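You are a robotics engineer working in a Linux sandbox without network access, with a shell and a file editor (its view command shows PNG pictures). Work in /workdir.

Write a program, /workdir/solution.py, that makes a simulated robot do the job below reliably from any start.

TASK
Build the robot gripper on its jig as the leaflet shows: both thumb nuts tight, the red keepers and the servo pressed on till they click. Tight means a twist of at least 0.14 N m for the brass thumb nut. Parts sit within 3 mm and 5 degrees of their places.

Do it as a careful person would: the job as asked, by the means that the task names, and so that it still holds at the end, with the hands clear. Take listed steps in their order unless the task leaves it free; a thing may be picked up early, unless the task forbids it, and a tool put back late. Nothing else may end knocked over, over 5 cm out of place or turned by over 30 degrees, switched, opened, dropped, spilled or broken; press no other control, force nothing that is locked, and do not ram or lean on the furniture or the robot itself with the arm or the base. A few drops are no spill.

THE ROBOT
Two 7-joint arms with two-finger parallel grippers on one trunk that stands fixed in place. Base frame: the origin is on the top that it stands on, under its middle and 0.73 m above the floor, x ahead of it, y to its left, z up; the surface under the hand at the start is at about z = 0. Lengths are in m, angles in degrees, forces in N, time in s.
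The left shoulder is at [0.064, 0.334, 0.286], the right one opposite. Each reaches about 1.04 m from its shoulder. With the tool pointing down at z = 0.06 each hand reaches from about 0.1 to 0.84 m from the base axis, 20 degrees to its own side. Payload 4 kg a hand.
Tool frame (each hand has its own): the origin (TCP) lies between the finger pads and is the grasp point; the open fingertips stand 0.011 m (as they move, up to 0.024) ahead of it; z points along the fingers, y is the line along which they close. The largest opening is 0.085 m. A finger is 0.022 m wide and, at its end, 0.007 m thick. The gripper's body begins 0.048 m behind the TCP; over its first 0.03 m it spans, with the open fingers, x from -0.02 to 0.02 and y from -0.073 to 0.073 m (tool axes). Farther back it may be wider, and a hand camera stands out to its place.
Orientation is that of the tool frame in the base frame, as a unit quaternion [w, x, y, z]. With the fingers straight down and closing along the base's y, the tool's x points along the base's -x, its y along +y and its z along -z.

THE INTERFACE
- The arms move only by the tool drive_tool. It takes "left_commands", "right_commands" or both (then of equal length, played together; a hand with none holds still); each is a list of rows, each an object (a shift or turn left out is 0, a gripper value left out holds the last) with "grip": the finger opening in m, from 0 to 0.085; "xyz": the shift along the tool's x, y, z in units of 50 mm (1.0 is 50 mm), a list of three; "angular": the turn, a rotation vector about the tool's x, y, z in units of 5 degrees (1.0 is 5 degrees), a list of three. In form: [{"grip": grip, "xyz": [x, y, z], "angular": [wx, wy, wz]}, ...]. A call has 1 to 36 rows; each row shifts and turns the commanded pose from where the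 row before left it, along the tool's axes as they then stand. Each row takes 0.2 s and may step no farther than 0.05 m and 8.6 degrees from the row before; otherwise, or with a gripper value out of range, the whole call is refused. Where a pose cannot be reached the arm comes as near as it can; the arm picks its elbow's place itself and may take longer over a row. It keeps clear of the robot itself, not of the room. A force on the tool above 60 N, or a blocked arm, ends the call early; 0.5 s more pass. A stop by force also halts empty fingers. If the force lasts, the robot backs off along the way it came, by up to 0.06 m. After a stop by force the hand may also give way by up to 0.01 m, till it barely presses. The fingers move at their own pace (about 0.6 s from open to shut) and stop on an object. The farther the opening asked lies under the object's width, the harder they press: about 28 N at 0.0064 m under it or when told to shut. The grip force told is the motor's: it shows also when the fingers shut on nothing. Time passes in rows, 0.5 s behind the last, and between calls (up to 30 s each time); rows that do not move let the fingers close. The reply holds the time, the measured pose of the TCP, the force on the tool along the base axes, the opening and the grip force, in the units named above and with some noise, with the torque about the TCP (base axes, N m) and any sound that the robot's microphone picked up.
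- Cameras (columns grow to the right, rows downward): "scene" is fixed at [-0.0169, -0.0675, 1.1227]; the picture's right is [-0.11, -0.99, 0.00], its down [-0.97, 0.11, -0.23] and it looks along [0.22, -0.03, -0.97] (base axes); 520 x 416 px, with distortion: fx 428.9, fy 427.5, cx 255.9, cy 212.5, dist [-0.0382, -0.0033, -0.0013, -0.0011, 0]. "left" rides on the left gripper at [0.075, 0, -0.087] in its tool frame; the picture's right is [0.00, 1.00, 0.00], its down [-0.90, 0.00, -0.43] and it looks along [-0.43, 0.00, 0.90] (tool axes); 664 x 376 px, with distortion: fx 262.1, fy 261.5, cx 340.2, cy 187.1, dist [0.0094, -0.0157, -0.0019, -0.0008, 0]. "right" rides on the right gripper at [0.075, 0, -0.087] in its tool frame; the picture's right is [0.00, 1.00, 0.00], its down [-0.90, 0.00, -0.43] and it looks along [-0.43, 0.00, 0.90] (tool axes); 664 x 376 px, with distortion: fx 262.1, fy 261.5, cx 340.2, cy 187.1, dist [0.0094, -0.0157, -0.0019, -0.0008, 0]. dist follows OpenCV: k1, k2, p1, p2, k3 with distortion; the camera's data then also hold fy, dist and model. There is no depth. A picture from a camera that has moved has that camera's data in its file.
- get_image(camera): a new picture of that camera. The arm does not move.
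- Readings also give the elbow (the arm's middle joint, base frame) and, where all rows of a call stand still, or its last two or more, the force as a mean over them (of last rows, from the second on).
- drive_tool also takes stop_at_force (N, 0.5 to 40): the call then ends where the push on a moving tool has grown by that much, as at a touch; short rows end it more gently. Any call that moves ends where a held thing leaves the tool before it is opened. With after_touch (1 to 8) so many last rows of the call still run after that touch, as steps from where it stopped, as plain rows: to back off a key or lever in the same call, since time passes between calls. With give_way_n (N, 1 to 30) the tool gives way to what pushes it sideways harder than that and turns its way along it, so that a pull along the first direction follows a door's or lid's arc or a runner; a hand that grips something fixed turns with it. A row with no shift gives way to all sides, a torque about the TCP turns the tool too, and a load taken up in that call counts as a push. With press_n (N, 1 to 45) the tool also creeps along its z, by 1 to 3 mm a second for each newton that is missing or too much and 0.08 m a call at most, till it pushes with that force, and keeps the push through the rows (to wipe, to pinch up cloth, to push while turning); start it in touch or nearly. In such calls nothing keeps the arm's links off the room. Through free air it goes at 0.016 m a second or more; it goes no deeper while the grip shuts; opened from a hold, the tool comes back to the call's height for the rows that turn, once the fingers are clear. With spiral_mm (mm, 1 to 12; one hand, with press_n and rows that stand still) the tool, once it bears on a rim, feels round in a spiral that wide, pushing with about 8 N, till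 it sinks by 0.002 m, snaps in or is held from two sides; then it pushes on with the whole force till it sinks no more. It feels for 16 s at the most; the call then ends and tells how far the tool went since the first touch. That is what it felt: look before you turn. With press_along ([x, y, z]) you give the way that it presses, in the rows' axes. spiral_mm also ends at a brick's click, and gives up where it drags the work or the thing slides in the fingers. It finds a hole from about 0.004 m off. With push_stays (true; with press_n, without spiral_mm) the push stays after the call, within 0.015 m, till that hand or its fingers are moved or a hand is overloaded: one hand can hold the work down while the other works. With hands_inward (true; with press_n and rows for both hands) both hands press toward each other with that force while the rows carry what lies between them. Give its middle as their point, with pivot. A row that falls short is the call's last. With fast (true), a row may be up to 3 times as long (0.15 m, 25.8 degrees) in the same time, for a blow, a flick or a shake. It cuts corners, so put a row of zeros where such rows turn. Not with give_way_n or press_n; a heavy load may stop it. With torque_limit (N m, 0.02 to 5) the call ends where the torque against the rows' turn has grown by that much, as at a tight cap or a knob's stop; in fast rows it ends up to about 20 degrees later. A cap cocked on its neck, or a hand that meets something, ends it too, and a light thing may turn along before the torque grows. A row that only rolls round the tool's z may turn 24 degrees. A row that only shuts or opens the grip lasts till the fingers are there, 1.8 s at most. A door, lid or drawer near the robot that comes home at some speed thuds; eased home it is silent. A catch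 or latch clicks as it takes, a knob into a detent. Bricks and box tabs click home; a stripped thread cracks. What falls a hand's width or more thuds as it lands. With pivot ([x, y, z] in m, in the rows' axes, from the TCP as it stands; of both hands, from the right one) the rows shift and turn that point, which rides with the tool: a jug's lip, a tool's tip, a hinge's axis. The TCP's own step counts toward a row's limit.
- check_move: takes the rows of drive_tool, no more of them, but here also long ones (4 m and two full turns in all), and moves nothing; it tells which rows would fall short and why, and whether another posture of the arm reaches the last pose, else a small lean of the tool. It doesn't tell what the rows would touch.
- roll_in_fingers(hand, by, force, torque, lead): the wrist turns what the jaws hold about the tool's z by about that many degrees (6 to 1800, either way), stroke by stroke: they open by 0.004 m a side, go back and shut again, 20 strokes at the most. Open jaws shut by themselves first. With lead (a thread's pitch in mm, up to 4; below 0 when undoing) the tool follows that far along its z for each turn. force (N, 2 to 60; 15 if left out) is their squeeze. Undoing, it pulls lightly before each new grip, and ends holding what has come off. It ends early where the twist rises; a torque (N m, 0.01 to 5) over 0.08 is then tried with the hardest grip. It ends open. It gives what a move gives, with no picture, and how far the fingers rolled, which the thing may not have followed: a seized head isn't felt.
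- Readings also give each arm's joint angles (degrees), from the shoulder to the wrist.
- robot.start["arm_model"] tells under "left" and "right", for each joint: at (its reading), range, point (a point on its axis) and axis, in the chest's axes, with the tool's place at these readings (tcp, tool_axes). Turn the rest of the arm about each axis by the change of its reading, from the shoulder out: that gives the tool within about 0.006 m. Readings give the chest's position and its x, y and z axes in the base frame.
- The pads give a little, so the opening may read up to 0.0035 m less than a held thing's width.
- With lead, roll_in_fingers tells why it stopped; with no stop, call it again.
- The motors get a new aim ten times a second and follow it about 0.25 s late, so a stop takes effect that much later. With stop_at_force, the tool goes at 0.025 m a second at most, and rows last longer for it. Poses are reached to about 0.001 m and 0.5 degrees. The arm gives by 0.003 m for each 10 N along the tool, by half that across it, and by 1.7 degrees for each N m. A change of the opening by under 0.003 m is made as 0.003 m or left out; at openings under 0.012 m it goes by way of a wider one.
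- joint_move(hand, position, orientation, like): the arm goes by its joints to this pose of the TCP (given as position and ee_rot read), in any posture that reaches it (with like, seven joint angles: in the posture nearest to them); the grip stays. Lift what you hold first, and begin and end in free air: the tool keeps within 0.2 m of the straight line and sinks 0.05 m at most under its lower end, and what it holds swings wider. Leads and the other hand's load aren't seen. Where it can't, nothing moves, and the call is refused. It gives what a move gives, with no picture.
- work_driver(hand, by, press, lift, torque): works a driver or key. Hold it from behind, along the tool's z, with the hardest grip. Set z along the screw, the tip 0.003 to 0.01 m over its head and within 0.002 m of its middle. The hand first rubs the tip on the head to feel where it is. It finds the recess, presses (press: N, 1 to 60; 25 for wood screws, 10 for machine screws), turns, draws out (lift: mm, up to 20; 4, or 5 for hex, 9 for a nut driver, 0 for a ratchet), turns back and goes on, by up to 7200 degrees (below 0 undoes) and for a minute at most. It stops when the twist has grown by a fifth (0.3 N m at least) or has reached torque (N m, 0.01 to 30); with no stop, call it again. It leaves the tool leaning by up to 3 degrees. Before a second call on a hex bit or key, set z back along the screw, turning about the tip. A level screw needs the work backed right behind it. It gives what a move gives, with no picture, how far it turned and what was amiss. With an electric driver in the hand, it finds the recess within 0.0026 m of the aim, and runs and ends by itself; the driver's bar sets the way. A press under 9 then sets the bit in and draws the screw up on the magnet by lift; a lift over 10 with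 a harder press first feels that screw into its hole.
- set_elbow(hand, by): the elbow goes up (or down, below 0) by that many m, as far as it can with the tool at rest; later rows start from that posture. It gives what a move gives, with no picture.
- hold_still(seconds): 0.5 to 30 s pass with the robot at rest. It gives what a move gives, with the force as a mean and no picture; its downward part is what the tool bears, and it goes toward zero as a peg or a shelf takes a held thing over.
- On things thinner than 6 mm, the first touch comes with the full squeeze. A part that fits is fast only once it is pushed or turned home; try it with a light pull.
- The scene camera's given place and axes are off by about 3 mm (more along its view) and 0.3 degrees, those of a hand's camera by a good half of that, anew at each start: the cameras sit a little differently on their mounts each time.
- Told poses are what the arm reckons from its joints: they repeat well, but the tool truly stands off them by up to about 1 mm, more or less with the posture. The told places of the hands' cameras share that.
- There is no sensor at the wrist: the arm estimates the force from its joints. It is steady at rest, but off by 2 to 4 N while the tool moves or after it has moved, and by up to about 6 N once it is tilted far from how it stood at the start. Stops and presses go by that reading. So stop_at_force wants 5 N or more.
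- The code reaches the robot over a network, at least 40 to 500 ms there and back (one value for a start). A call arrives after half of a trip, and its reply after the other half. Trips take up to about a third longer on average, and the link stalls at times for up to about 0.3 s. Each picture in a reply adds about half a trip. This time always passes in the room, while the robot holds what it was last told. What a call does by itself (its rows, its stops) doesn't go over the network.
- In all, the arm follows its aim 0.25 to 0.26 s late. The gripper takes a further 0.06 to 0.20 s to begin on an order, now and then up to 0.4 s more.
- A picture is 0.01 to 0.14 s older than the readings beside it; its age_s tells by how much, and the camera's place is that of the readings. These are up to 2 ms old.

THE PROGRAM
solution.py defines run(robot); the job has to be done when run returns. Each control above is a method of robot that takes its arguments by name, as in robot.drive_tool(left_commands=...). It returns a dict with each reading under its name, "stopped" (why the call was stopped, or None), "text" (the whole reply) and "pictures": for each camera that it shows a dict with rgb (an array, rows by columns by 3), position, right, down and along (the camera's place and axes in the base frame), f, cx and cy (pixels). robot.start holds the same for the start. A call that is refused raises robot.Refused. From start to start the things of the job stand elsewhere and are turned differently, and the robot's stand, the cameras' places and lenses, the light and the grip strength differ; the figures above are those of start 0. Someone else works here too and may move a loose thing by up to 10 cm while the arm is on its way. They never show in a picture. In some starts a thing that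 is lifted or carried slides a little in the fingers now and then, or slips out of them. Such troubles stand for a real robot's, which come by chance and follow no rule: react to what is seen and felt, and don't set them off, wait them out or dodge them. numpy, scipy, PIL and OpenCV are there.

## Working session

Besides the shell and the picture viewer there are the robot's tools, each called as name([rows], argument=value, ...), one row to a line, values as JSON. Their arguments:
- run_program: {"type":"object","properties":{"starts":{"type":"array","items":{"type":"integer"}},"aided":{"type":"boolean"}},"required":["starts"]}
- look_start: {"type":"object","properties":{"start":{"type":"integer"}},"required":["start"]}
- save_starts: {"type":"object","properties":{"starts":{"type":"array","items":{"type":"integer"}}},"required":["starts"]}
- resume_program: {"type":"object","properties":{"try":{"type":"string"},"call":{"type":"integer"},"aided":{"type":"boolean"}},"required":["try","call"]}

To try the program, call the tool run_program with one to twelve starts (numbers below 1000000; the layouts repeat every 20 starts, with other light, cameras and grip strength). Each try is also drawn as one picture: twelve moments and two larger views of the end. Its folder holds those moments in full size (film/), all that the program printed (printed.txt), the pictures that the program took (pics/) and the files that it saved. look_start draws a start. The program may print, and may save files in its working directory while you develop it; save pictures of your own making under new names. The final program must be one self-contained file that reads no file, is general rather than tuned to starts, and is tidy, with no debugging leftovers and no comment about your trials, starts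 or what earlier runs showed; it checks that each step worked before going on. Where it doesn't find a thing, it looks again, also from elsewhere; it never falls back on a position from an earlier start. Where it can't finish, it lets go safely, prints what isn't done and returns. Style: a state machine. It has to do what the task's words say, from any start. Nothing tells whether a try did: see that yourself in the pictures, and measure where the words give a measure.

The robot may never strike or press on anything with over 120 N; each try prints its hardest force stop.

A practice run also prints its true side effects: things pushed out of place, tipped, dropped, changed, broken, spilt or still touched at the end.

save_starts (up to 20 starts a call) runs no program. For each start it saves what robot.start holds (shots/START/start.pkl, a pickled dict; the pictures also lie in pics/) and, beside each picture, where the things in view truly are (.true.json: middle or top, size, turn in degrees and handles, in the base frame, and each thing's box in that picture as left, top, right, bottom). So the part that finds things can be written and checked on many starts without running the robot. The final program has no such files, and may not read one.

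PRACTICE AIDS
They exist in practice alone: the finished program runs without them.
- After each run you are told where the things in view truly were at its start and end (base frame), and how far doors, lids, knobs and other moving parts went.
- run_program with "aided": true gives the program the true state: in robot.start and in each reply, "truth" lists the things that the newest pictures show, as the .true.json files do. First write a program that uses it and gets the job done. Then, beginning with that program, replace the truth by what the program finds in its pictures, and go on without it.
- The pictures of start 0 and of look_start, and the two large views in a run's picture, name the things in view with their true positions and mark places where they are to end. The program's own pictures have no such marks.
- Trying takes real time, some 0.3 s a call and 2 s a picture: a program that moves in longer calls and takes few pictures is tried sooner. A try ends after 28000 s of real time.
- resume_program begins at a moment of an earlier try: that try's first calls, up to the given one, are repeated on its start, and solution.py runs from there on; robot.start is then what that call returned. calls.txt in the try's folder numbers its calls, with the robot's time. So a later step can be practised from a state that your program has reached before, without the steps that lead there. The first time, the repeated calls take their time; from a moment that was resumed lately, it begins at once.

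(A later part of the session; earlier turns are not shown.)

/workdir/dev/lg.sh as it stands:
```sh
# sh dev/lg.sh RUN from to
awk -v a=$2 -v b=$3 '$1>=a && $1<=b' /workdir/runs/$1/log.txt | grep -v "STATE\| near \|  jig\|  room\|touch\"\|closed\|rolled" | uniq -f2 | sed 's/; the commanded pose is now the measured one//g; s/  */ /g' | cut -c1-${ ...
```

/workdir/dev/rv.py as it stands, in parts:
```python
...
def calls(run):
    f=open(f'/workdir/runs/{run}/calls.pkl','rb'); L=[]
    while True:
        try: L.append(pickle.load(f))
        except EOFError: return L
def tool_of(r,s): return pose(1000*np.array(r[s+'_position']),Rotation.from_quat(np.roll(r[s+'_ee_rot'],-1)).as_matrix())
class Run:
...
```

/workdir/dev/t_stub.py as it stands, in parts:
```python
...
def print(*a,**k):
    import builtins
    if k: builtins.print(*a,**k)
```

```bash
cd /workdir/dev; python3 - <<'E'
from rv import *
R=Run('023_start3')
for n in list(range(225,252))+list(range(300,316)):
    r=R.rd[n]; name,k,rep=R.L[n]
    print(n,name,len(k.get('left_commands',[])),np.round(r['left_position'],3),np.round(tool_of(r,'left')[:3,2],2),'elbow',r['left_elbow'],r['left_joint angles'])
print(R.L[0][2]['arm_model'])
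print(R.L[241][2]['text'])
print(R.L[239][2]['text'])
E
```

```text
225 check_move 2 [ 0.23 -0.05  0.13] [ 0.18 -0.07 -0.98] elbow [0.02, 0.13, 0.6539] [103.3, 28.4, 42.9, 115.8, -19.8, 35.8, -51.2]
226 drive_tool 3 [0.23 0.01 0.1 ] [ 0.18 -0.07 -0.98] elbow [0.0381, 0.1501, 0.666] [99.2, 24.9, 40.4, 127.9, -20.8, 25.5, -45.7]
227 get_image 0 [0.23 0.01 0.1 ] [ 0.18 -0.07 -0.98] elbow [0.0381, 0.1501, 0.666] [99.2, 24.9, 40.4, 127.9, -20.8, 25.5, -45.7]
228 check_move 24 [0.23 0.01 0.1 ] [ 0.18 -0.07 -0.98] elbow [0.0381, 0.1501, 0.666] [99.2, 24.9, 40.4, 127.9, -20.8, 25.5, -45.7]
229 drive_tool 25 [0.23 0.07 0.12] [ 0.17 -0.05 -0.98] elbow [0.125, 0.2442, 0.6931] [55.6, 14.9, -9.1, 133.7, 22.7, 26.5, 94.4]
230 get_image 0 [0.23 0.07 0.12] [ 0.17 -0.05 -0.98] elbow [0.125, 0.2442, 0.6931] [55.6, 14.9, -9.1, 133.7, 22.7, 26.5, 94.4]
231 check_move 2 [0.23 0.07 0.12] [ 0.17 -0.05 -0.98] elbow [0.125, 0.2442, 0.6931] [55.6, 14.9, -9.1, 133.7, 22.7, 26.5, 94.4]
232 drive_tool 3 [0.24 0.01 0.1 ] [ 0.18 -0.05 -0.98] elbow [0.138, 0.1869, 0.6741] [63.4, 22.9, -6.1, 124.7, 23.7, 28.2, 88.5]
233 get_image 0 [0.24 0.01 0.1 ] [ 0.18 -0.05 -0.98] elbow [0.138, 0.1869, 0.6741] [63.4, 22.9, -6.1, 124.7, 23.7, 28.2, 88.5]
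234 drive_tool 3 [0.24 0.01 0.1 ] [ 0.18 -0.04 -0.98] elbow [0.139, 0.1851, 0.6729] [63.2, 23.2, -6.5, 124.1, 23.5, 29.1, 89.2]
235 drive_tool 12 [0.25 0.01 0.05] [ 0.17 -0.04 -0.98] elbow [0.1569, 0.1291, 0.6419] [65.7, 32.1, -1.0, 126.2, 29.3, 17.6, 84.3]
236 drive_tool 2 [0.25 0.   0.05] [ 0.17 -0.04 -0.98] elbow [0.1569, 0.129, 0.6431] [65.6, 32.0, -1.1, 126.2, 29.3, 17.7, 84.4]
237 get_image 0 [0.25 0.   0.05] [ 0.17 -0.04 -0.98] elbow [0.1569, 0.129, 0.6431] [65.6, 32.0, -1.1, 126.2, 29.3, 17.7, 84.4]
238 drive_tool 3 [0.25 0.01 0.06] [ 0.17 -0.04 -0.98] elbow [0.157, 0.1441, 0.6501] [63.9, 30.0, -3.2, 125.6, 28.3, 20.4, 85.7]
239 check_move 30 [0.25 0.01 0.06] [ 0.17 -0.04 -0.98] elbow [0.157, 0.1441, 0.6501] [63.9, 30.0, -3.2, 125.6, 28.3, 20.4, 85.7]
240 set_elbow 0 [0.25 0.01 0.06] [ 0.17 -0.04 -0.98] elbow [0.1571, 0.144, 0.6509] [63.9, 29.9, -3.2, 125.6, 28.2, 20.6, 85.8]
241 check_move 30 [0.25 0.01 0.06] [ 0.17 -0.04 -0.98] elbow [0.1571, 0.144, 0.6509] [63.9, 29.9, -3.2, 125.6, 28.2, 20.6, 85.8]
242 drive_tool 36 [0.41 0.22 0.14] [ 0.12 -0.03 -0.99] elbow [0.1661, 0.2531, 0.686] [38.5, 17.8, 25.4, 123.7, -13.8, 34.0, 29.9]
243 drive_tool 36 [0.13 0.62 0.14] [ 0.01 -0.   -1.  ] elbow [0.3169, 0.4302, 0.6041] [-18.9, 40.0, 89.1, 128.7, -47.4, 61.2, -80.4]
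244 drive_tool 27 [0.39 0.48 0.14] [ 0.94 -0.26 -0.22] elbow [0.1291, 0.689, 0.493] [-78.2, 60.4, 2.8, 144.2, -90.1, 78.6, -147.0]
245 drive_tool 2 [0.39 0.48 0.14] [ 0.94 -0.25 -0.22] elbow [0.129, 0.6897, 0.4932] [-78.2, 60.5, 2.8, 144.2, -90.1, 78.6, -146.9]
246 check_move 2 [0.39 0.48 0.14] [ 0.94 -0.25 -0.22] elbow [0.129, 0.6897, 0.4932] [-78.2, 60.5, 2.8, 144.2, -90.1, 78.6, -146.9]
247 drive_tool 3 [0.41 0.48 0.17] [ 0.96 -0.27 -0.12] elbow [0.1281, 0.689, 0.4938] [-78.3, 60.3, 0.2, 143.3, -89.0, 82.4, -141.7]
248 drive_tool 2 [0.41 0.48 0.17] [ 0.96 -0.27 -0.12] elbow [0.1288, 0.6888, 0.494] [-78.4, 60.3, 0.2, 143.3, -89.0, 82.4, -141.8]
249 check_move 2 [0.41 0.48 0.17] [ 0.96 -0.27 -0.12] elbow [0.1288, 0.6888, 0.494] [-78.4, 60.3, 0.2, 143.3, -89.0, 82.4, -141.8]
250 drive_tool 5 [0.4  0.48 0.17] [ 0.95 -0.31 -0.1 ] elbow [0.1288, 0.6888, 0.494] [-78.1, 60.4, 2.2, 142.2, -84.7, 83.7, -142.2]
251 drive_tool 2 [0.4  0.48 0.17] [ 0.95 -0.31 -0.1 ] elbow [0.1288, 0.6888, 0.494] [-78.2, 60.4, 2.2, 142.3, -84.7, 83.7, -142.3]
300 check_move 30 [0.38 0.49 0.18] [ 0.95 -0.29 -0.08] elbow [0.116, 0.689, 0.4979] [-80.4, 59.7, 4.4, 140.4, -81.6, 85.8, -142.3]
301 set_elbow 0 [0.38 0.49 0.18] [ 0.95 -0.29 -0.08] elbow [0.116, 0.689, 0.4979] [-80.4, 59.7, 4.4, 140.4, -81.6, 85.8, -142.3]
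302 check_move 30 [0.38 0.49 0.18] [ 0.95 -0.29 -0.08] elbow [0.116, 0.689, 0.4979] [-80.4, 59.7, 4.4, 140.4, -81.6, 85.8, -142.3]
303 drive_tool 36 [0.51 0.35 0.14] [ 0.56 -0.17 -0.81] elbow [0.2071, 0.346, 0.6799] [-4.1, 20.3, 13.4, 134.7, -105.3, 23.4, 17.3]
304 drive_tool 36 [0.39 0.22 0.14] [ 0.18 -0.06 -0.98] elbow [0.1559, 0.298, 0.6942] [21.7, 13.8, 4.6, 128.9, -3.0, 26.5, 106.8]
305 drive_tool 33 [0.41 0.45 0.12] [ 0.5   0.87 -0.06] elbow [0.3489, 0.0491, 0.4058] [44.9, 73.2, 7.8, 137.4, 84.2, 74.5, 151.3]
306 get_image 0 [0.41 0.45 0.12] [ 0.5   0.87 -0.06] elbow [0.3489, 0.0491, 0.4058] [44.9, 73.2, 7.8, 137.4, 84.2, 74.5, 151.3]
307 drive_tool 7 [0.41 0.45 0.09] [ 0.5   0.86 -0.05] elbow [0.355, 0.0439, 0.376] [44.8, 77.5, 7.3, 134.8, 84.0, 74.3, 149.7]
308 drive_tool 2 [0.41 0.45 0.09] [ 0.5   0.86 -0.06] elbow [0.355, 0.044, 0.3769] [44.8, 77.4, 7.3, 134.8, 84.0, 74.3, 149.2]
309 drive_tool 3 [0.38 0.41 0.1 ] [ 0.5   0.86 -0.06] elbow [0.3251, 0.0199, 0.389] [50.2, 75.8, 2.1, 133.4, 75.1, 76.0, 152.6]
310 check_move 1 [0.38 0.41 0.1 ] [ 0.5   0.86 -0.06] elbow [0.3251, 0.0199, 0.389] [50.2, 75.8, 2.1, 133.4, 75.1, 76.0, 152.6]
311 drive_tool 3 [0.38 0.39 0.1 ] [ 0.5   0.86 -0.05] elbow [0.3129, 0.0111, 0.392] [52.3, 75.3, 1.1, 132.7, 72.2, 76.2, 154.3]
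312 get_image 0 [0.38 0.39 0.1 ] [ 0.5   0.86 -0.05] elbow [0.3129, 0.0111, 0.392] [52.3, 75.3, 1.1, 132.7, 72.2, 76.2, 154.3]
313 check_move 30 [0.38 0.39 0.1 ] [ 0.5   0.86 -0.05] elbow [0.3129, 0.0111, 0.392] [52.3, 75.3, 1.1, 132.7, 72.2, 76.2, 154.3]
314 drive_tool 36 [0.48 0.45 0.18] [ 0.28  0.49 -0.82] elbow [0.1969, 0.305, 0.683] [12.5, 19.1, 9.6, 123.3, 55.2, 34.1, 65.1]
315 drive_tool 36 [0.5  0.48 0.17] [-0.26 -0.43 -0.86] elbow [0.3601, 0.4291, 0.5641] [-17.1, 48.3, 22.6, 69.6, -27.4, 94.6, -17.0]
{'left': {'at': [51.04, 37.99, 9.33, 58.59, -5.71, 83.76, 136.99], 'range': [[-175.0, 175.0], [-126.0, 126.0], [-175.0, 175.0], [2.0, 145.0], [-175.0, 175.0], [-117.0, 117.0], [-175.0, 175.0]], 'point': [[0.06, 0.33, -0.1283], [0.0642, 0.3334, 0.0], [0.1506, 0.2367, 0.1658], [0.2276, 0.1314, 0.331], [0.3747, -0.0146, 0.3079], [0.4516, -0.0866, 0.2965], [0.4516, -0.0867, 0.129]], 'axis': [[0.0, 0.0, -1.0], [0.7775, 0.6288, 0.0], [0.3871, -0.4786, 0.7881], [0.687, 0.7198, 0.0998], [0.7266, -0.6785, -0.1078], [0.6826, 0.7308, 0.0009], [0.0013, 0.0, -1.0]], 'slides': [False, False, False, False, False, False, False], 'tcp': [0.4518, -0.0867, -0.013], 'tool_axes': [[-1.0, 0.0007, -0.0013], [0.0007, 1.0, 0.0], [0.0013, 0.0, -1.0]]}, 'right': {'at': [15.22, 7.03, 42.38, 98.55, -4.87, 76.31, -151.91], 'range': [[-175.0, 175.0], [-126.0, 126.0], [-175.0, 175.0], [2.0, 145.0], [-175.0, 175.0], [-117.0, 117.0], [-175.0, 175.0]], 'point': [[0.06, -0.33, -0.1283], [0.0614, -0.3352, 0.0], [0.0879, -0.3346, 0.2088], [0.1157, -0.3222, 0.4171], [0.2971, -0.4119, 0.3672], [0.388, -0.4602, 0.3421], [0.388, -0.4601, 0.1746]], 'axis': [[0.0, 0.0, 1.0], [-0.2625, 0.9649, 0.0], [-0.1181, -0.0321, -0.9925], [0.4517, 0.8883, -0.0825], [-0.8569, 0.4577, 0.237], [0.4712, 0.882, 0.0], [0.0002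, -0.0002, 1.0]], 'slides': [False, False, False, False, False, False, False], 'tcp': [0.388, -0.46, 0.0326], 'tool_axes': [[-1.0, 0.0004, 0.0002], [0.0004, 1.0, 0.0002], [-0.0002, 0.0002, -1.0]]}}
every row is in reach
left hand would fall short: row 29 (row 29: joint 4 at its end (1 is at the shoulder); short by 0.023 m and 12.0 degrees; another posture of the arm reaches the last pose)
```

```bash
cd /workdir/dev; python3 - <<'E'
from rv import *
# elbow extremes in all logged runs
for f in sorted(glob.glob('/workdir/runs/*/calls.pkl')):
    run=f.split('/')[-2]
    if int(run[:3])<12: continue
    try: L=calls(run)
    except Exception as e: continue
    e={s:np.array([r[s+'_elbow'] for n,k,r in L if isinstance(r,dict) and s+'_elbow' in r]) for s in('left','right')}
    lean=sum('leant' in str(list(r)) for n,k,r in L if isinstance(r,dict))
    print(run,len(L),'L y %.2f..%.2f z>%.2f x>%.2f'%(e['left'][:,1].min(),e['left'][:,1].max(),e['left'][:,2].min(),e['left'][:,0].min()),'R y %.2f..%.2f z>%.2f x>%.2f'%(e['right'][:,1].min(),e['right'][:,1].max(),e['right'][:,2].min(),e['right'][:,0].min()),lean)
E
```

```text
012_start11 164 L y -0.03..0.35 z>0.42 x>0.15 R y -0.40..0.08 z>0.39 x>0.02 0
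013_start11 22 L y 0.35..0.35 z>0.69 x>0.19 R y -0.10..-0.10 z>0.59 x>0.24 0
014_start11 22 L y 0.35..0.35 z>0.69 x>0.19 R y -0.06..-0.06 z>0.58 x>0.19 0
015_start11 26 L y 0.35..0.35 z>0.69 x>0.19 R y -0.07..-0.01 z>0.55 x>0.12 0
016_start0 618 L y -0.04..0.37 z>0.44 x>-0.06 R y -0.56..-0.03 z>0.38 x>0.01 0
016_start1 557 L y -0.04..0.61 z>0.37 x>0.04 R y -0.71..0.00 z>0.44 x>0.07 0
016_start10 42 L y 0.20..0.35 z>0.65 x>0.07 R y -0.36..-0.24 z>0.67 x>0.07 0
016_start13 582 L y -0.05..0.50 z>0.47 x>-0.03 R y -0.42..-0.05 z>0.52 x>0.07 0
016_start16 42 L y 0.21..0.35 z>0.60 x>0.07 R y -0.35..-0.21 z>0.65 x>0.07 0
016_start17 1082 L y -0.03..0.45 z>0.44 x>0.02 R y -0.55..-0.05 z>0.45 x>0.03 0
016_start18 42 L y -0.00..0.35 z>0.54 x>0.04 R y -0.39..-0.26 z>0.66 x>0.07 0
016_start2 42 L y 0.14..0.34 z>0.55 x>0.07 R y -0.40..-0.26 z>0.66 x>0.07 0
016_start4 49 L y 0.23..0.35 z>0.67 x>0.07 R y -0.35..-0.15 z>0.65 x>0.07 0
016_start5 42 L y 0.02..0.35 z>0.57 x>0.04 R y -0.38..-0.25 z>0.65 x>0.07 0
016_start7 42 L y -0.03..0.36 z>0.50 x>0.05 R y -0.36..-0.23 z>0.68 x>0.07 0
016_start9 41 L y 0.26..0.45 z>0.65 x>0.07 R y -0.40..-0.25 z>0.67 x>0.07 0
017_start10 152 L y 0.21..0.40 z>0.65 x>0.07 R y -0.42..-0.04 z>0.40 x>0.05 0
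017_start16 510 L y -0.01..0.50 z>0.38 x>0.03 R y -0.44..-0.05 z>0.50 x>0.07 0
017_start18 580 L y -0.00..0.37 z>0.53 x>0.02 R y -0.61..-0.01 z>0.45 x>0.07 0
017_start19 582 L y -0.03..0.41 z>0.47 x>0.06 R y -0.55..-0.01 z>0.52 x>0.07 0
017_start2 485 L y 0.08..0.41 z>0.55 x>0.07 R y -0.68..-0.09 z>0.28 x>-0.05 0
017_start3 762 L y -0.03..0.36 z>0.42 x>-0.02 R y -0.46..-0.03 z>0.44 x>0.07 0
017_start4 539 L y 0.07..0.40 z>0.55 x>0.07 R y -0.55..0.05 z>0.44 x>0.07 0
017_start5 577 L y 0.02..0.40 z>0.50 x>0.04 R y -0.67..-0.02 z>0.31 x>0.07 0
017_start6 553 L y -0.05..0.62 z>0.41 x>-0.06 R y -0.41..-0.03 z>0.49 x>0.07 0
017_start7 565 L y -0.03..0.55 z>0.44 x>0.05 R y -0.66..-0.02 z>0.33 x>0.05 0
017_start9 526 L y 0.01..0.58 z>0.42 x>0.05 R y -0.54..-0.00 z>0.44 x>0.07 0
018_start20 757 L y -0.06..0.69 z>0.44 x>-0.06 R y -0.60..-0.11 z>0.49 x>0.02 7
018_start21 639 L y 0.04..0.60 z>0.53 x>0.07 R y -0.70..0.01 z>0.40 x>0.07 0
018_start23 562 L y 0.00..0.47 z>0.51 x>0.05 R y -0.70..-0.04 z>0.47 x>0.02 0
018_start26 559 L y 0.03..0.62 z>0.47 x>-0.03 R y -0.42..-0.06 z>0.43 x>0.06 0
018_start28 477 L y -0.02..0.44 z>0.43 x>0.07 R y -0.45..-0.06 z>0.54 x>0.07 0
018_start30 1552 L y 0.01..0.73 z>0.32 x>0.01 R y -0.71..-0.32 z>0.16 x>-0.07 3
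018_start31 496 L y -0.04..0.44 z>0.45 x>0.07 R y -0.42..-0.05 z>0.55 x>0.07 0
018_start32 507 L y -0.07..0.50 z>0.38 x>0.01 R y -0.41..-0.09 z>0.58 x>0.07 0
018_start33 519 L y -0.03..0.45 z>0.44 x>0.04 R y -0.40..-0.02 z>0.48 x>0.07 0
018_start34 502 L y -0.08..0.35 z>0.40 x>-0.02 R y -0.58..-0.08 z>0.54 x>0.05 0
018_start35 691 L y -0.04..0.40 z>0.39 x>0.07 R y -0.72..-0.04 z>0.16 x>-0.12 0
018_start37 793 L y 0.00..0.47 z>0.53 x>0.07 R y -0.73..-0.25 z>0.25 x>-0.24 0
019_start15 26 L y 0.29..0.55 z>0.61 x>0.09 R y -0.50..-0.20 z>0.65 x>0.10 0
019_start30 26 L y 0.29..0.55 z>0.61 x>0.09 R y -0.57..-0.21 z>0.61 x>0.10 0
019_start35 21 L y 0.30..0.55 z>0.61 x>0.09 R y -0.55..-0.21 z>0.59 x>-0.04 0
020_start20 619 L y -0.05..0.35 z>0.40 x>0.06 R y -0.46..-0.04 z>0.51 x>0.07 0
020_start21 758 L y 0.04..0.59 z>0.52 x>0.07 R y -0.66..0.07 z>0.36 x>-0.03 0
020_start23 835 L y 0.05..0.50 z>0.56 x>0.07 R y -0.72..-0.05 z>0.38 x>0.03 0
020_start26 162 L y 0.27..0.45 z>0.66 x>0.07 R y -0.39..-0.03 z>0.51 x>0.01 0
020_start28 690 L y -0.03..0.46 z>0.43 x>0.07 R y -0.61..0.00 z>0.35 x>0.07 0
020_start30 99 L y 0.23..0.36 z>0.68 x>0.07 R y -0.57..-0.12 z>0.61 x>0.07 0
020_start31 328 L y 0.09..0.47 z>0.56 x>0.07 R y -0.36..-0.10 z>0.59 x>0.07 0
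020_start32 670 L y -0.05..0.49 z>0.34 x>-0.00 R y -0.66..-0.04 z>0.38 x>0.06 0
020_start33 186 L y 0.23..0.36 z>0.65 x>0.07 R y -0.36..0.07 z>0.37 x>-0.02 0
020_start34 1263 L y 0.02..0.36 z>0.42 x>0.04 R y -0.52..-0.02 z>0.28 x>-0.01 0
020_start35 339 L y 0.16..0.43 z>0.57 x>0.07 R y -0.55..-0.07 z>0.56 x>-0.04 0
020_start37 629 L y 0.05..0.48 z>0.55 x>0.07 R y -0.73..-0.05 z>0.42 x>0.07 0
022_start1 328 L y 0.02..0.58 z>0.40 x>0.04 R y -0.39..-0.11 z>0.60 x>0.07 0
022_start10 865 L y -0.03..0.55 z>0.27 x>0.04 R y -0.59..0.01 z>0.42 x>0.01 0
022_start11 753 L y -0.04..0.46 z>0.44 x>0.07 R y -0.38..0.00 z>0.43 x>0.07 0
022_start12 323 L y 0.12..0.39 z>0.58 x>0.07 R y -0.48..-0.10 z>0.38 x>0.07 0
022_start15 774 L y -0.03..0.44 z>0.34 x>0.06 R y -0.55..-0.06 z>0.57 x>0.07 0
022_start16 688 L y -0.04..0.49 z>0.33 x>0.07 R y -0.36..-0.01 z>0.35 x>0.06 0
022_start18 586 L y -0.00..0.37 z>0.54 x>0.03 R y -0.43..-0.02 z>0.44 x>0.07 0
022_start2 710 L y 0.08..0.39 z>0.55 x>0.01 R y -0.62..0.03 z>0.42 x>-0.03 0
022_start4 913 L y 0.03..0.50 z>0.55 x>0.07 R y -0.53..0.03 z>0.48 x>0.07 0
022_start5 364 L y 0.13..0.44 z>0.58 x>0.07 R y -0.68..0.02 z>0.30 x>0.02 0
022_start6 870 L y 0.00..0.50 z>0.38 x>0.07 R y -0.40..-0.02 z>0.45 x>-0.05 0
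022_start7 817 L y -0.03..0.55 z>0.41 x>0.01 R y -0.68..0.09 z>0.31 x>0.01 0
023_start0 363 L y -0.01..0.39 z>0.41 x>-0.00 R y -0.37..-0.21 z>0.46 x>0.07 0
023_start11 314 L y 0.00..0.50 z>0.36 x>0.07 R y -0.37..-0.14 z>0.60 x>0.07 0
023_start13 248 L y 0.17..0.47 z>0.56 x>0.07 R y -0.74..-0.01 z>0.27 x>-0.08 0
023_start14 214 L y -0.06..0.56 z>0.41 x>0.05 R y -0.41..-0.09 z>0.54 x>0.07 0
023_start16 248 L y 0.11..0.48 z>0.56 x>0.07 R y -0.41..0.05 z>0.09 x>0.00 1
023_start19 213 L y 0.05..0.42 z>0.52 x>0.05 R y -0.34..0.02 z>0.45 x>0.04 0
023_start2 199 L y 0.01..0.56 z>0.43 x>0.07 R y -0.37..-0.07 z>0.59 x>0.07 0
023_start3 361 L y -0.03..0.69 z>0.37 x>0.02 R y -0.36..-0.23 z>0.67 x>0.07 32
023_start7 190 L y -0.03..0.61 z>0.46 x>0.04 R y -0.36..-0.24 z>0.68 x>0.07 0
023_start8 177 L y -0.01..0.35 z>0.54 x>0.04 R y -0.58..-0.04 z>0.43 x>0.07 0
```

```bash
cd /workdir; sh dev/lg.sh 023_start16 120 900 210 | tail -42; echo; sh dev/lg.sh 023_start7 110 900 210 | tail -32
```

```text
235 604s ! drive_tool {'hardest press of base, trunk or arm so far': '62 N', 'stops so far': 1}
235 604s STRAIGHTEN right [ 99.2 66. -49.4 74. 74.1 110.6 22.8]
235 604s plan wrist stub left move cost 13.53 w 24.00 36.00 hold [-50. 0. 1.3] [-0.5 -0. -0.87] at [ 87. 176. 87.] roll -1 to [542. 518. 29.] 126
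235 604s TROUBLE there is no place to look from
236 611s ! drive_tool {'hardest press of base, trunk or arm so far': '62 N', 'stops so far': 1}
236 611s STRAIGHTEN right [ 99.2 66. -49.4 74. 74.1 110.6 22.8]
236 611s plan wrist stub left move cost 13.53 w 24.00 36.00 hold [-50. 0. 1.3] [-0.5 -0. -0.87] at [ 87. 176. 87.] roll -1 to [542. 518. 29.] 126
236 611s TROUBLE there is no place to look from
237 617s ! drive_tool {'hardest press of base, trunk or arm so far': '62 N', 'stops so far': 1}
237 617s STRAIGHTEN right [ 99.2 66. -49.4 74. 74.1 110.6 22.8]
237 617s plan wrist stub left move cost 13.53 w 24.00 36.00 hold [-50. 0. 1.3] [-0.5 -0. -0.87] at [ 87. 176. 87.] roll -1 to [542. 518. 29.] 126
237 617s TROUBLE there is no place to look from
238 623s ! drive_tool {'hardest press of base, trunk or arm so far': '62 N', 'stops so far': 1}
238 623s STRAIGHTEN right [ 99.2 66. -49.4 74. 74.1 110.6 22.8]
238 623s plan wrist stub left move cost 13.53 w 24.00 36.00 hold [-50. 0. 1.3] [-0.5 -0. -0.87] at [ 87. 176. 87.] roll -1 to [542. 518. 29.] 126
238 623s TROUBLE there is no place to look from
239 629s ! drive_tool {'hardest press of base, trunk or arm so far': '62 N', 'stops so far': 1}
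239 629s STRAIGHTEN right [ 99.2 66. -49.4 74. 74.1 110.6 22.8]
239 629s plan wrist stub left move cost 13.53 w 24.00 36.00 hold [-50. 0. 1.3] [-0.5 -0. -0.87] at [ 87. 176. 87.] roll -1 to [542. 518. 29.] 126
239 629s TROUBLE there is no place to look from
240 635s ! drive_tool {'hardest press of base, trunk or arm so far': '62 N', 'stops so far': 1}
240 635s STRAIGHTEN right [ 99.2 66. -49.4 74. 74.1 110.6 22.8]
240 635s plan wrist stub left move cost 13.53 w 24.00 36.00 hold [-50. 0. 1.3] [-0.5 -0. -0.87] at [ 87. 176. 87.] roll -1 to [542. 518. 29.] 126
240 635s TROUBLE there is no place to look from
241 641s ! drive_tool {'hardest press of base, trunk or arm so far': '62 N', 'stops so far': 1}
241 641s STRAIGHTEN right [ 99.2 66. -49.4 74. 74.1 110.6 22.8]
241 641s plan wrist stub left move cost 13.53 w 24.00 36.00 hold [-50. 0. 1.3] [-0.5 -0. -0.87] at [ 87. 176. 87.] roll -1 to [542. 518. 29.] 126
241 641s TROUBLE there is no place to look from
242 647s ! drive_tool {'hardest press of base, trunk or arm so far': '62 N', 'stops so far': 1}
242 647s STRAIGHTEN right [ 99.2 66. -49.4 74. 74.1 110.6 22.8]
242 647s plan wrist stub left move cost 13.53 w 24.00 36.00 hold [-50. 0. 1.3] [-0.5 -0. -0.87] at [ 87. 176. 87.] roll -1 to [542. 518. 29.] 126
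242 647s TROUBLE there is no place to look from
243 653s ! drive_tool {'hardest press of base, trunk or arm so far': '62 N', 'stops so far': 1}
243 653s STRAIGHTEN right [ 99.2 66. -49.4 74. 74.1 110.6 22.8]
243 653s plan wrist stub left move cost 13.53 w 24.00 36.00 hold [-50. 0. 1.3] [-0.5 -0. -0.87] at [ 87. 176. 87.] roll -1 to [542. 518. 29.] 126
243 653s TROUBLE there is no place to look from
244 659s ! drive_tool {'hardest press of base, trunk or arm so far': '62 N', 'stops so far': 1}
244 659s STRAIGHTEN right [ 99.2 66. -49.4 74. 74.1 110.6 22.8]
244 659s plan wrist stub left move cost 13.53 w 24.00 36.00 hold [-50. 0. 1.3] [-0.5 -0. -0.87] at [ 87. 176. 87.] roll -1 to [542. 518. 29.] 126
244 659s TROUBLE there is no place to look from
245 664s ! drive_tool {'hardest press of base, trunk or arm so far': '62 N', 'stops so far': 1}
247 666s END cpu 361.96

172 404s TROUBLE there is no place to look from
173 410s plan wrist stub left move cost 13.45 w 24.00 36.00 hold [-43.8 -0. 10.8] [-0.94 0. -0.35] at [574. 401. 105.] roll 70 to [586. 442. 47.] 143
173 410s TROUBLE there is no place to look from
174 415s plan wrist stub left move cost 13.45 w 24.00 36.00 hold [-43.8 -0. 10.8] [-0.94 0. -0.35] at [574. 401. 105.] roll 70 to [586. 442. 47.] 143
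174 415s TROUBLE there is no place to look from
175 421s plan wrist stub left move cost 13.45 w 24.00 36.00 hold [-43.8 -0. 10.8] [-0.94 0. -0.35] at [574. 401. 105.] roll 70 to [586. 442. 47.] 143
175 421s TROUBLE there is no place to look from
176 427s plan wrist stub left move cost 13.45 w 24.00 36.00 hold [-43.8 -0. 10.8] [-0.94 0. -0.35] at [574. 401. 105.] roll 70 to [586. 442. 47.] 143
176 427s TROUBLE there is no place to look from
177 433s plan wrist stub left move cost 13.45 w 24.00 36.00 hold [-43.8 -0. 10.8] [-0.94 0. -0.35] at [574. 401. 105.] roll 70 to [586. 442. 47.] 143
177 433s TROUBLE there is no place to look from
178 438s plan wrist stub left move cost 13.45 w 24.00 36.00 hold [-43.8 -0. 10.8] [-0.94 0. -0.35] at [574. 401. 105.] roll 70 to [586. 442. 47.] 143
178 438s TROUBLE there is no place to look from
179 443s plan wrist stub left move cost 13.45 w 24.00 36.00 hold [-43.8 -0. 10.8] [-0.94 0. -0.35] at [574. 401. 105.] roll 70 to [586. 442. 47.] 143
179 443s TROUBLE there is no place to look from
180 449s plan wrist stub left move cost 13.45 w 24.00 36.00 hold [-43.8 -0. 10.8] [-0.94 0. -0.35] at [574. 401. 105.] roll 70 to [586. 442. 47.] 143
180 449s TROUBLE there is no place to look from
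181 455s plan wrist stub left move cost 13.45 w 24.00 36.00 hold [-43.8 -0. 10.8] [-0.94 0. -0.35] at [574. 401. 105.] roll 70 to [586. 442. 47.] 143
181 455s TROUBLE there is no place to look from
182 461s plan wrist stub left move cost 13.45 w 24.00 36.00 hold [-43.8 -0. 10.8] [-0.94 0. -0.35] at [574. 401. 105.] roll 70 to [586. 442. 47.] 143
182 461s TROUBLE there is no place to look from
183 466s plan wrist stub left move cost 13.45 w 24.00 36.00 hold [-43.8 -0. 10.8] [-0.94 0. -0.35] at [574. 401. 105.] roll 70 to [586. 442. 47.] 143
183 466s TROUBLE there is no place to look from
184 472s plan wrist stub left move cost 13.45 w 24.00 36.00 hold [-43.8 -0. 10.8] [-0.94 0. -0.35] at [574. 401. 105.] roll 70 to [586. 442. 47.] 143
184 472s TROUBLE there is no place to look from
185 478s plan wrist stub left move cost 13.45 w 24.00 36.00 hold [-43.8 -0. 10.8] [-0.94 0. -0.35] at [574. 401. 105.] roll 70 to [586. 442. 47.] 143
185 478s TROUBLE there is no place to look from
186 484s plan wrist stub left move cost 13.45 w 24.00 36.00 hold [-43.8 -0. 10.8] [-0.94 0. -0.35] at [574. 401. 105.] roll 70 to [586. 442. 47.] 143
186 484s TROUBLE there is no place to look from
187 490s plan wrist stub left move cost 13.45 w 24.00 36.00 hold [-43.8 -0. 10.8] [-0.94 0. -0.35] at [574. 401. 105.] roll 70 to [586. 442. 47.] 143
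187 490s TROUBLE there is no place to look from
189 497s END cpu 301.46
```

```bash
cd /workdir; cat dev/t_stub.py; cat dev/lean.py | head -50; sed -n 1,200p dev/fake.py | cut -c1-260
```

```text
_run=run
def run(robot):
    Assembler.MOST_SECONDS=780
    Workplace.next_part=lambda s:next((s.parts[i] for i in (0,7) if not s.parts[i].fixed),None)
    mv=Arm.move; n=[0]; rng=np.random.default_rng(); gr=Assembler.grasp
    def grasp(m):
        t=true_of(m.plan.part)
        if 'stub' in m.plan.part.kind.name and t and t[0]=='true-est' and t[3]>70 and n[0]<9: n[0]=9; log('FLIPPED',t)
        return gr(m)
    def move(s,*path,step=49,opening=None):
        m=T_.m
        if step==25 and n[0]<6 and 'stub' in m.load.kind.name and len(path)>1:
            rows=s.rows(path,step); i=rng.integers(0,max(1,len(rows)-3)); rows[i]['grip']=min(85,s.opening+6)/1000
            n[0]+=1; s.drive(rows[:i+4]); log('TESTDROP',m.load.kind.name,s.tool[:3,3]); s.grip(0); raise Interrupted('test drop')
        mv(s,*path,step=step,opening=opening)
    Arm.move=move; Assembler.grasp=grasp
    _run(robot)
def print(*a,**k):
    import builtins
    if k: builtins.print(*a,**k)
from rv import *
from types import SimpleNamespace as NS
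import sys
def lean(a):
    T=a.tool; up,fo=a.links(T[:3,3],T[:3,2]); ax=unit(up+fo); e=1000*a.read('elbow')-a.shoulder
    u=up-ax*(up@ax); e=e-ax*(e@ax); return np.degrees(np.arctan2(np.cross(u,e)@ax,u@e))
for r in sorted(sum([glob.glob('/workdir/runs/'+p+'*') for p in sys.argv[1:]],[])):
    R=Run(os.path.basename(r)); out=[]
    for s in('left','right'):
        L=[];last=None
        for rd in R.rd:
            a=Arm(NS(start=R.rd[0]),s,rd); q=a.read('joint angles')
            if last is None or np.abs(q-last).max()>8: L.append((lean(a),a.roll(a.tool),*q,1000*a.read('elbow')[1]*a.sign,1000*a.read('elbow')[0])); last=q
        L=np.array(L); out.append(f"lean {np.percentile(L[:,0],[0,10,50,90,100]).round().astype(int).tolist()} q2min {L[:,3].min():.0f} |q3| {np.abs(L[:,4]).max():.0f} |q5| {np.abs(L[:,6]).max():.0f} q6min {L[:,7].min():.0f} ey {L[:,9].max():.0f}")
    print(r[-11:],' | '.join(out))
"""Kinematic stand-in for the robot and the vision: tests plans, routes and loops. usage: python3 - PDROP seeds... < fake.py"""
from det import *
import env, traceback, signal
def h_(*a): raise TimeoutError
signal.signal(signal.SIGALRM,h_)
from types import SimpleNamespace as NS
LOG=[]
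def lg(*a): LOG.append(' '.join(map(str,a)))
def lp(p): lg('plan',p.part.kind.name,p.arm.side,'mount' if p.mounting else 'move','cost %.1f'%p.cost,np.round(p.part.centre),'t%.0f>%.0f'%(tilt(p.part.pose),tilt(p.target)),np.round(p.hold[:3,2],2),'to',np.round(apply(p.target,p.part.shape.centre)))
env.__dict__.update(log=lg,log_plan=lp,log_part=lambda p:0,log_held=lambda *a:0,checkpoint=lambda m:0,aim_error=lambda m:m.goal,nut_truth=lambda *a:0,true_of=lambda p:0)
class G: pass
def lower(i,T):
    "lowers part i onto what is under it; returns pose and the share of its sole that is supported"
    W=G.W; s=W.parts[i].shape; pts=apply(T,s.cloud)
    others=np.vstack([b.cloud for b in (W.jig,W.trays,W.rests,W.leaflet,W.trunk,W.walls)]+[apply(t,p.shape.cloud) for j,(p,t) in enumerate(zip(W.parts,G.true)) if j!=i])
    others=others[np.linalg.norm(others[:,:2]-pts.mean(0)[:2],axis=1)<s.radius+10]; floor=np.zeros(len(pts))
    if len(others): floor=np.array([others[k,2].max(initial=0) for k in cKDTree(others[:,:2]).query_ball_point(pts[:,:2],2.6)])
    if W.leaflet.shape.solids[0].contains(apply(inverse(W.leaflet.pose),pts*[1,1,0]+Z)).any(): floor[:]=200
    d=(floor-pts[:,2]).max(); touch=pts[floor-pts[:,2]>d-1.5]
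    ok=len(touch)>2 and cv2.pointPolygonTest(cv2.convexHull(np.float32(touch[:,:2])),apply(T,s.centre)[:2],True)>-1
    return shifted(T,d*Z),ok or floor.max()-floor.min()<1,floor.max()
def level(i,T):
    c=apply(T,G.W.parts[i].shape.centre); up=max([Y,-Y]+G.W.parts[i].kind.stands,key=lambda u:T[2,:3]@u+.1*abs(u[2]))
    if G.W.parts[i].kind.round and abs(T[2,2])<.7: up=unit(T[2,:3]*[1,1,0])
    return turned(T,turn_between(T[:3,:3]@up,Z),c)
def drop(i):
    p=G.W.parts[i]; r=G.rng; small=p.shape.radius<60
    for k in range(60):
        up=[Z,Y,-Y,-Z][r.choice(4,p=[1,0,0,0] if not small else [.7,0,0,.3] if 'gear' in p.kind.name else [.5,.25,.25,0] if p.shape.high[2]>20 else [.35,.15,.15,.35])]
        if len(p.kind.ups)>5: up=p.kind.ups[r.integers(6)]
        if 'stub' in p.kind.name: up=turn(X,r.choice([-1,1])*r.choice(getattr(G,'rolls',[12,34,90,146,168,180])))@Z
        T=flat_pose(*(apply(G.true[i],p.shape.centre)[:2]+r.normal(0,(60 if p.kind.round and up[1] else 15)+k,2)),100,r.uniform(0,360))@pose(rot=lying(up))@pose(-p.shape.centre)
        T,ok,f=lower(i,T)
        if ok and f<45: break
    G.true[i]=T; lg('DROP',p.kind.name,np.round(apply(T,p.shape.centre)),'jig',np.round(apply(inverse(G.W.jig.pose)@T,p.shape.centre)),round(tilt(T))); G.drops+=1
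class FArm(Arm):
    held=None
    def set(s,T=None,o=None):
        rd=s.readings
        if T is not None:
            rd[s.side+'_position']=T[:3,3]/1000; rd[s.side+'_ee_rot']=np.roll(Rotation.from_matrix(T[:3,:3]).as_quat(),1)
            q=s.sign*rd[s.side+'_joint angles'][6]; rd[s.side+'_joint angles']=[0]*6+[s.sign*(q+wrap(s.roll(T)-q))]
            if s.held: G.true[s.held[0]]=T@s.held[1]
        if o is not None: rd[s.side+'_opening']=o/1000; rd[s.side+'_gripper_force']=30*bool(s.held)
    def grip(s,o):
        if o==0 and not s.held and G.m.plan and G.state=='grasp':
            i=G.W.parts.index(G.m.plan.part); s.held=(i,inverse(s.tool)@G.true[i]); o=G.m.plan.width; G.grasps+=1
        elif s.held:
            i=s.held[0]; s.held=None
            if G.state!='insert': G.true[i]=lower(i,level(i,G.true[i]))[0]
        s.set(o=o)
    def move(s,*path,step=49,opening=None):
        if opening is not None: s.grip(opening)
        if s.held and step==25 and G.rng.random()<G.pdrop:
            s.set(path[G.rng.integers(len(path))]); i=s.held[0]; s.held=None; s.set(o=0); drop(i); raise Interrupted('left the tool')
        for T in path: s.set(T)
    def feel(s,goal,force,step=5):
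        short=3+G.m.plan.part.kind.standing if G.state=='insert' else 0
        s.set(shifted(goal,short*Z)); return short
    def push(s,force,rows,**k):
        i=G.W.parts.index(G.W.next_part()); s.clicked=G.true[i][2,2]>0
    def drive(s,rows,**k): pass
    def can_follow(s,path):
        for T in path:
            u,f=s.links(T[:3,3],T[:3,2]); r=np.linalg.norm(u+f); w=apply(T,(0,0,-s.HAND))[:2]
            if not 240<r<730 or angle(f,T[:3,2])>120 or np.hypot(*w)<120: return False
        return True
    def clasp(s,w): s.grip(0)
    def raise_elbow(s): return False
    def contorted(s): return False
    def look(s): return NS(tool=s.tool)
    def call(s,name,**k):
        i=G.W.parts.index(G.W.next_part()); G.true[i]=G.W.jig.pose@G.W.parts[i].seat; return dict(stopped='torque')
def seen(p):
    T=G.true[G.W.parts.index(p)]; T=shifted(T,G.rng.normal(0,.3,3)*[1,1,0]); return T@p.kind.reversal if p.kind.plain and G.rng.random()<.5 else T
class FPlace(Workplace):
    def find_parts(s,views):
        for p in s.missing(): p.found_at(seen(p))
    def refresh(s,views,but=()): pass
    def refit(s,p,views): p.found_at(seen(p))
    def refit_seated(s,p,seat,view): p.pose=shifted(seat,(0 if p.driven else p.kind.standing)*Z); return True
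    def jig_in(s,view): return s.jig.pose
class FM(Assembler):
    def sees_load(s,view):
        s.plan.part.pose=s.plan.arm.tool@inverse(s.plan.hold); return True
def lg(*a):
    if a[0]=='STATE': G.state=a[1]
    LOG.append(' '.join(map(str,a)))
env.log=lg; env.print=lambda *a:lg('PRINT',*a)
def stubcase(W):
    for i,p in enumerate(W.parts):
        if i<7: G.true[i]=p.pose=W.jig.pose@p.seat; p.fixed=p.mounted=True
        elif i>7:
            p.fixed=True
            if np.linalg.norm(p.centre-W.jig.pose[:3,3])<170: G.true[i]=p.pose=shifted(p.pose,3000*X)
    G.rolls=[90,146,168,180]; G.true[7]=blend(G.true[7],W.jig.pose@W.parts[7].seat,G.rng.random()); drop(7); W.parts[7].pose=G.true[7]
def episode(seed,pdrop):
    st=seed%20; LOG.clear(); G.rng=np.random.default_rng(seed); G.pdrop=pdrop; G.drops=G.grasps=0; W=world(st,G.W,False)
    for p in W.parts: p.driven=p.just_lost=False; p.places_left=[]; p.pose=p.kind.facing(p.pose)
    G.true=[p.pose for p in W.parts]
    if os.environ.get('STUB'): stubcase(W)
    start=pickle.load(open(f'/workdir/shots/{st}/start.pkl','rb')); m=G.m=FM.__new__(FM); rd=dict(start)
    env.Arm,env.Workplace=FArm,lambda s:W
    Assembler.__init__(m,NS(start=start,Refused=KeyError)); t=time.time()
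    signal.alarm(int(os.environ.get("ALARM",240)))
    try: m.run()
    except Exception: lg(traceback.format_exc()); print(traceback.format_exc()[-300:])
    open(f'/tmp/fake{seed}.txt','w').write('\n'.join(LOG)); pickle.dump(([(p.pose,p.mounted,p.fixed) for p in W.parts],G.true),open(f'/tmp/fake{seed}.pkl','wb'))
    c=lambda w:sum(w in l for l in LOG)
    print(seed,'OK ' if W.next_part() is None else 'FAIL '+W.next_part().kind.name,'grasps',G.grasps,'drops',G.drops,'troubles',m.troubles-G.drops,'noplan',c('NO PLAN'),'nofollow',c('CANNOT'),'reject',c('STATE reject'),f'{time.time()-t:.0f}s',flush=True)
G.W=FPlace(SH)
if __name__=='__main__':
    for seed in map(int,sys.argv[2:]): episode(seed,float(sys.argv[1]))
```

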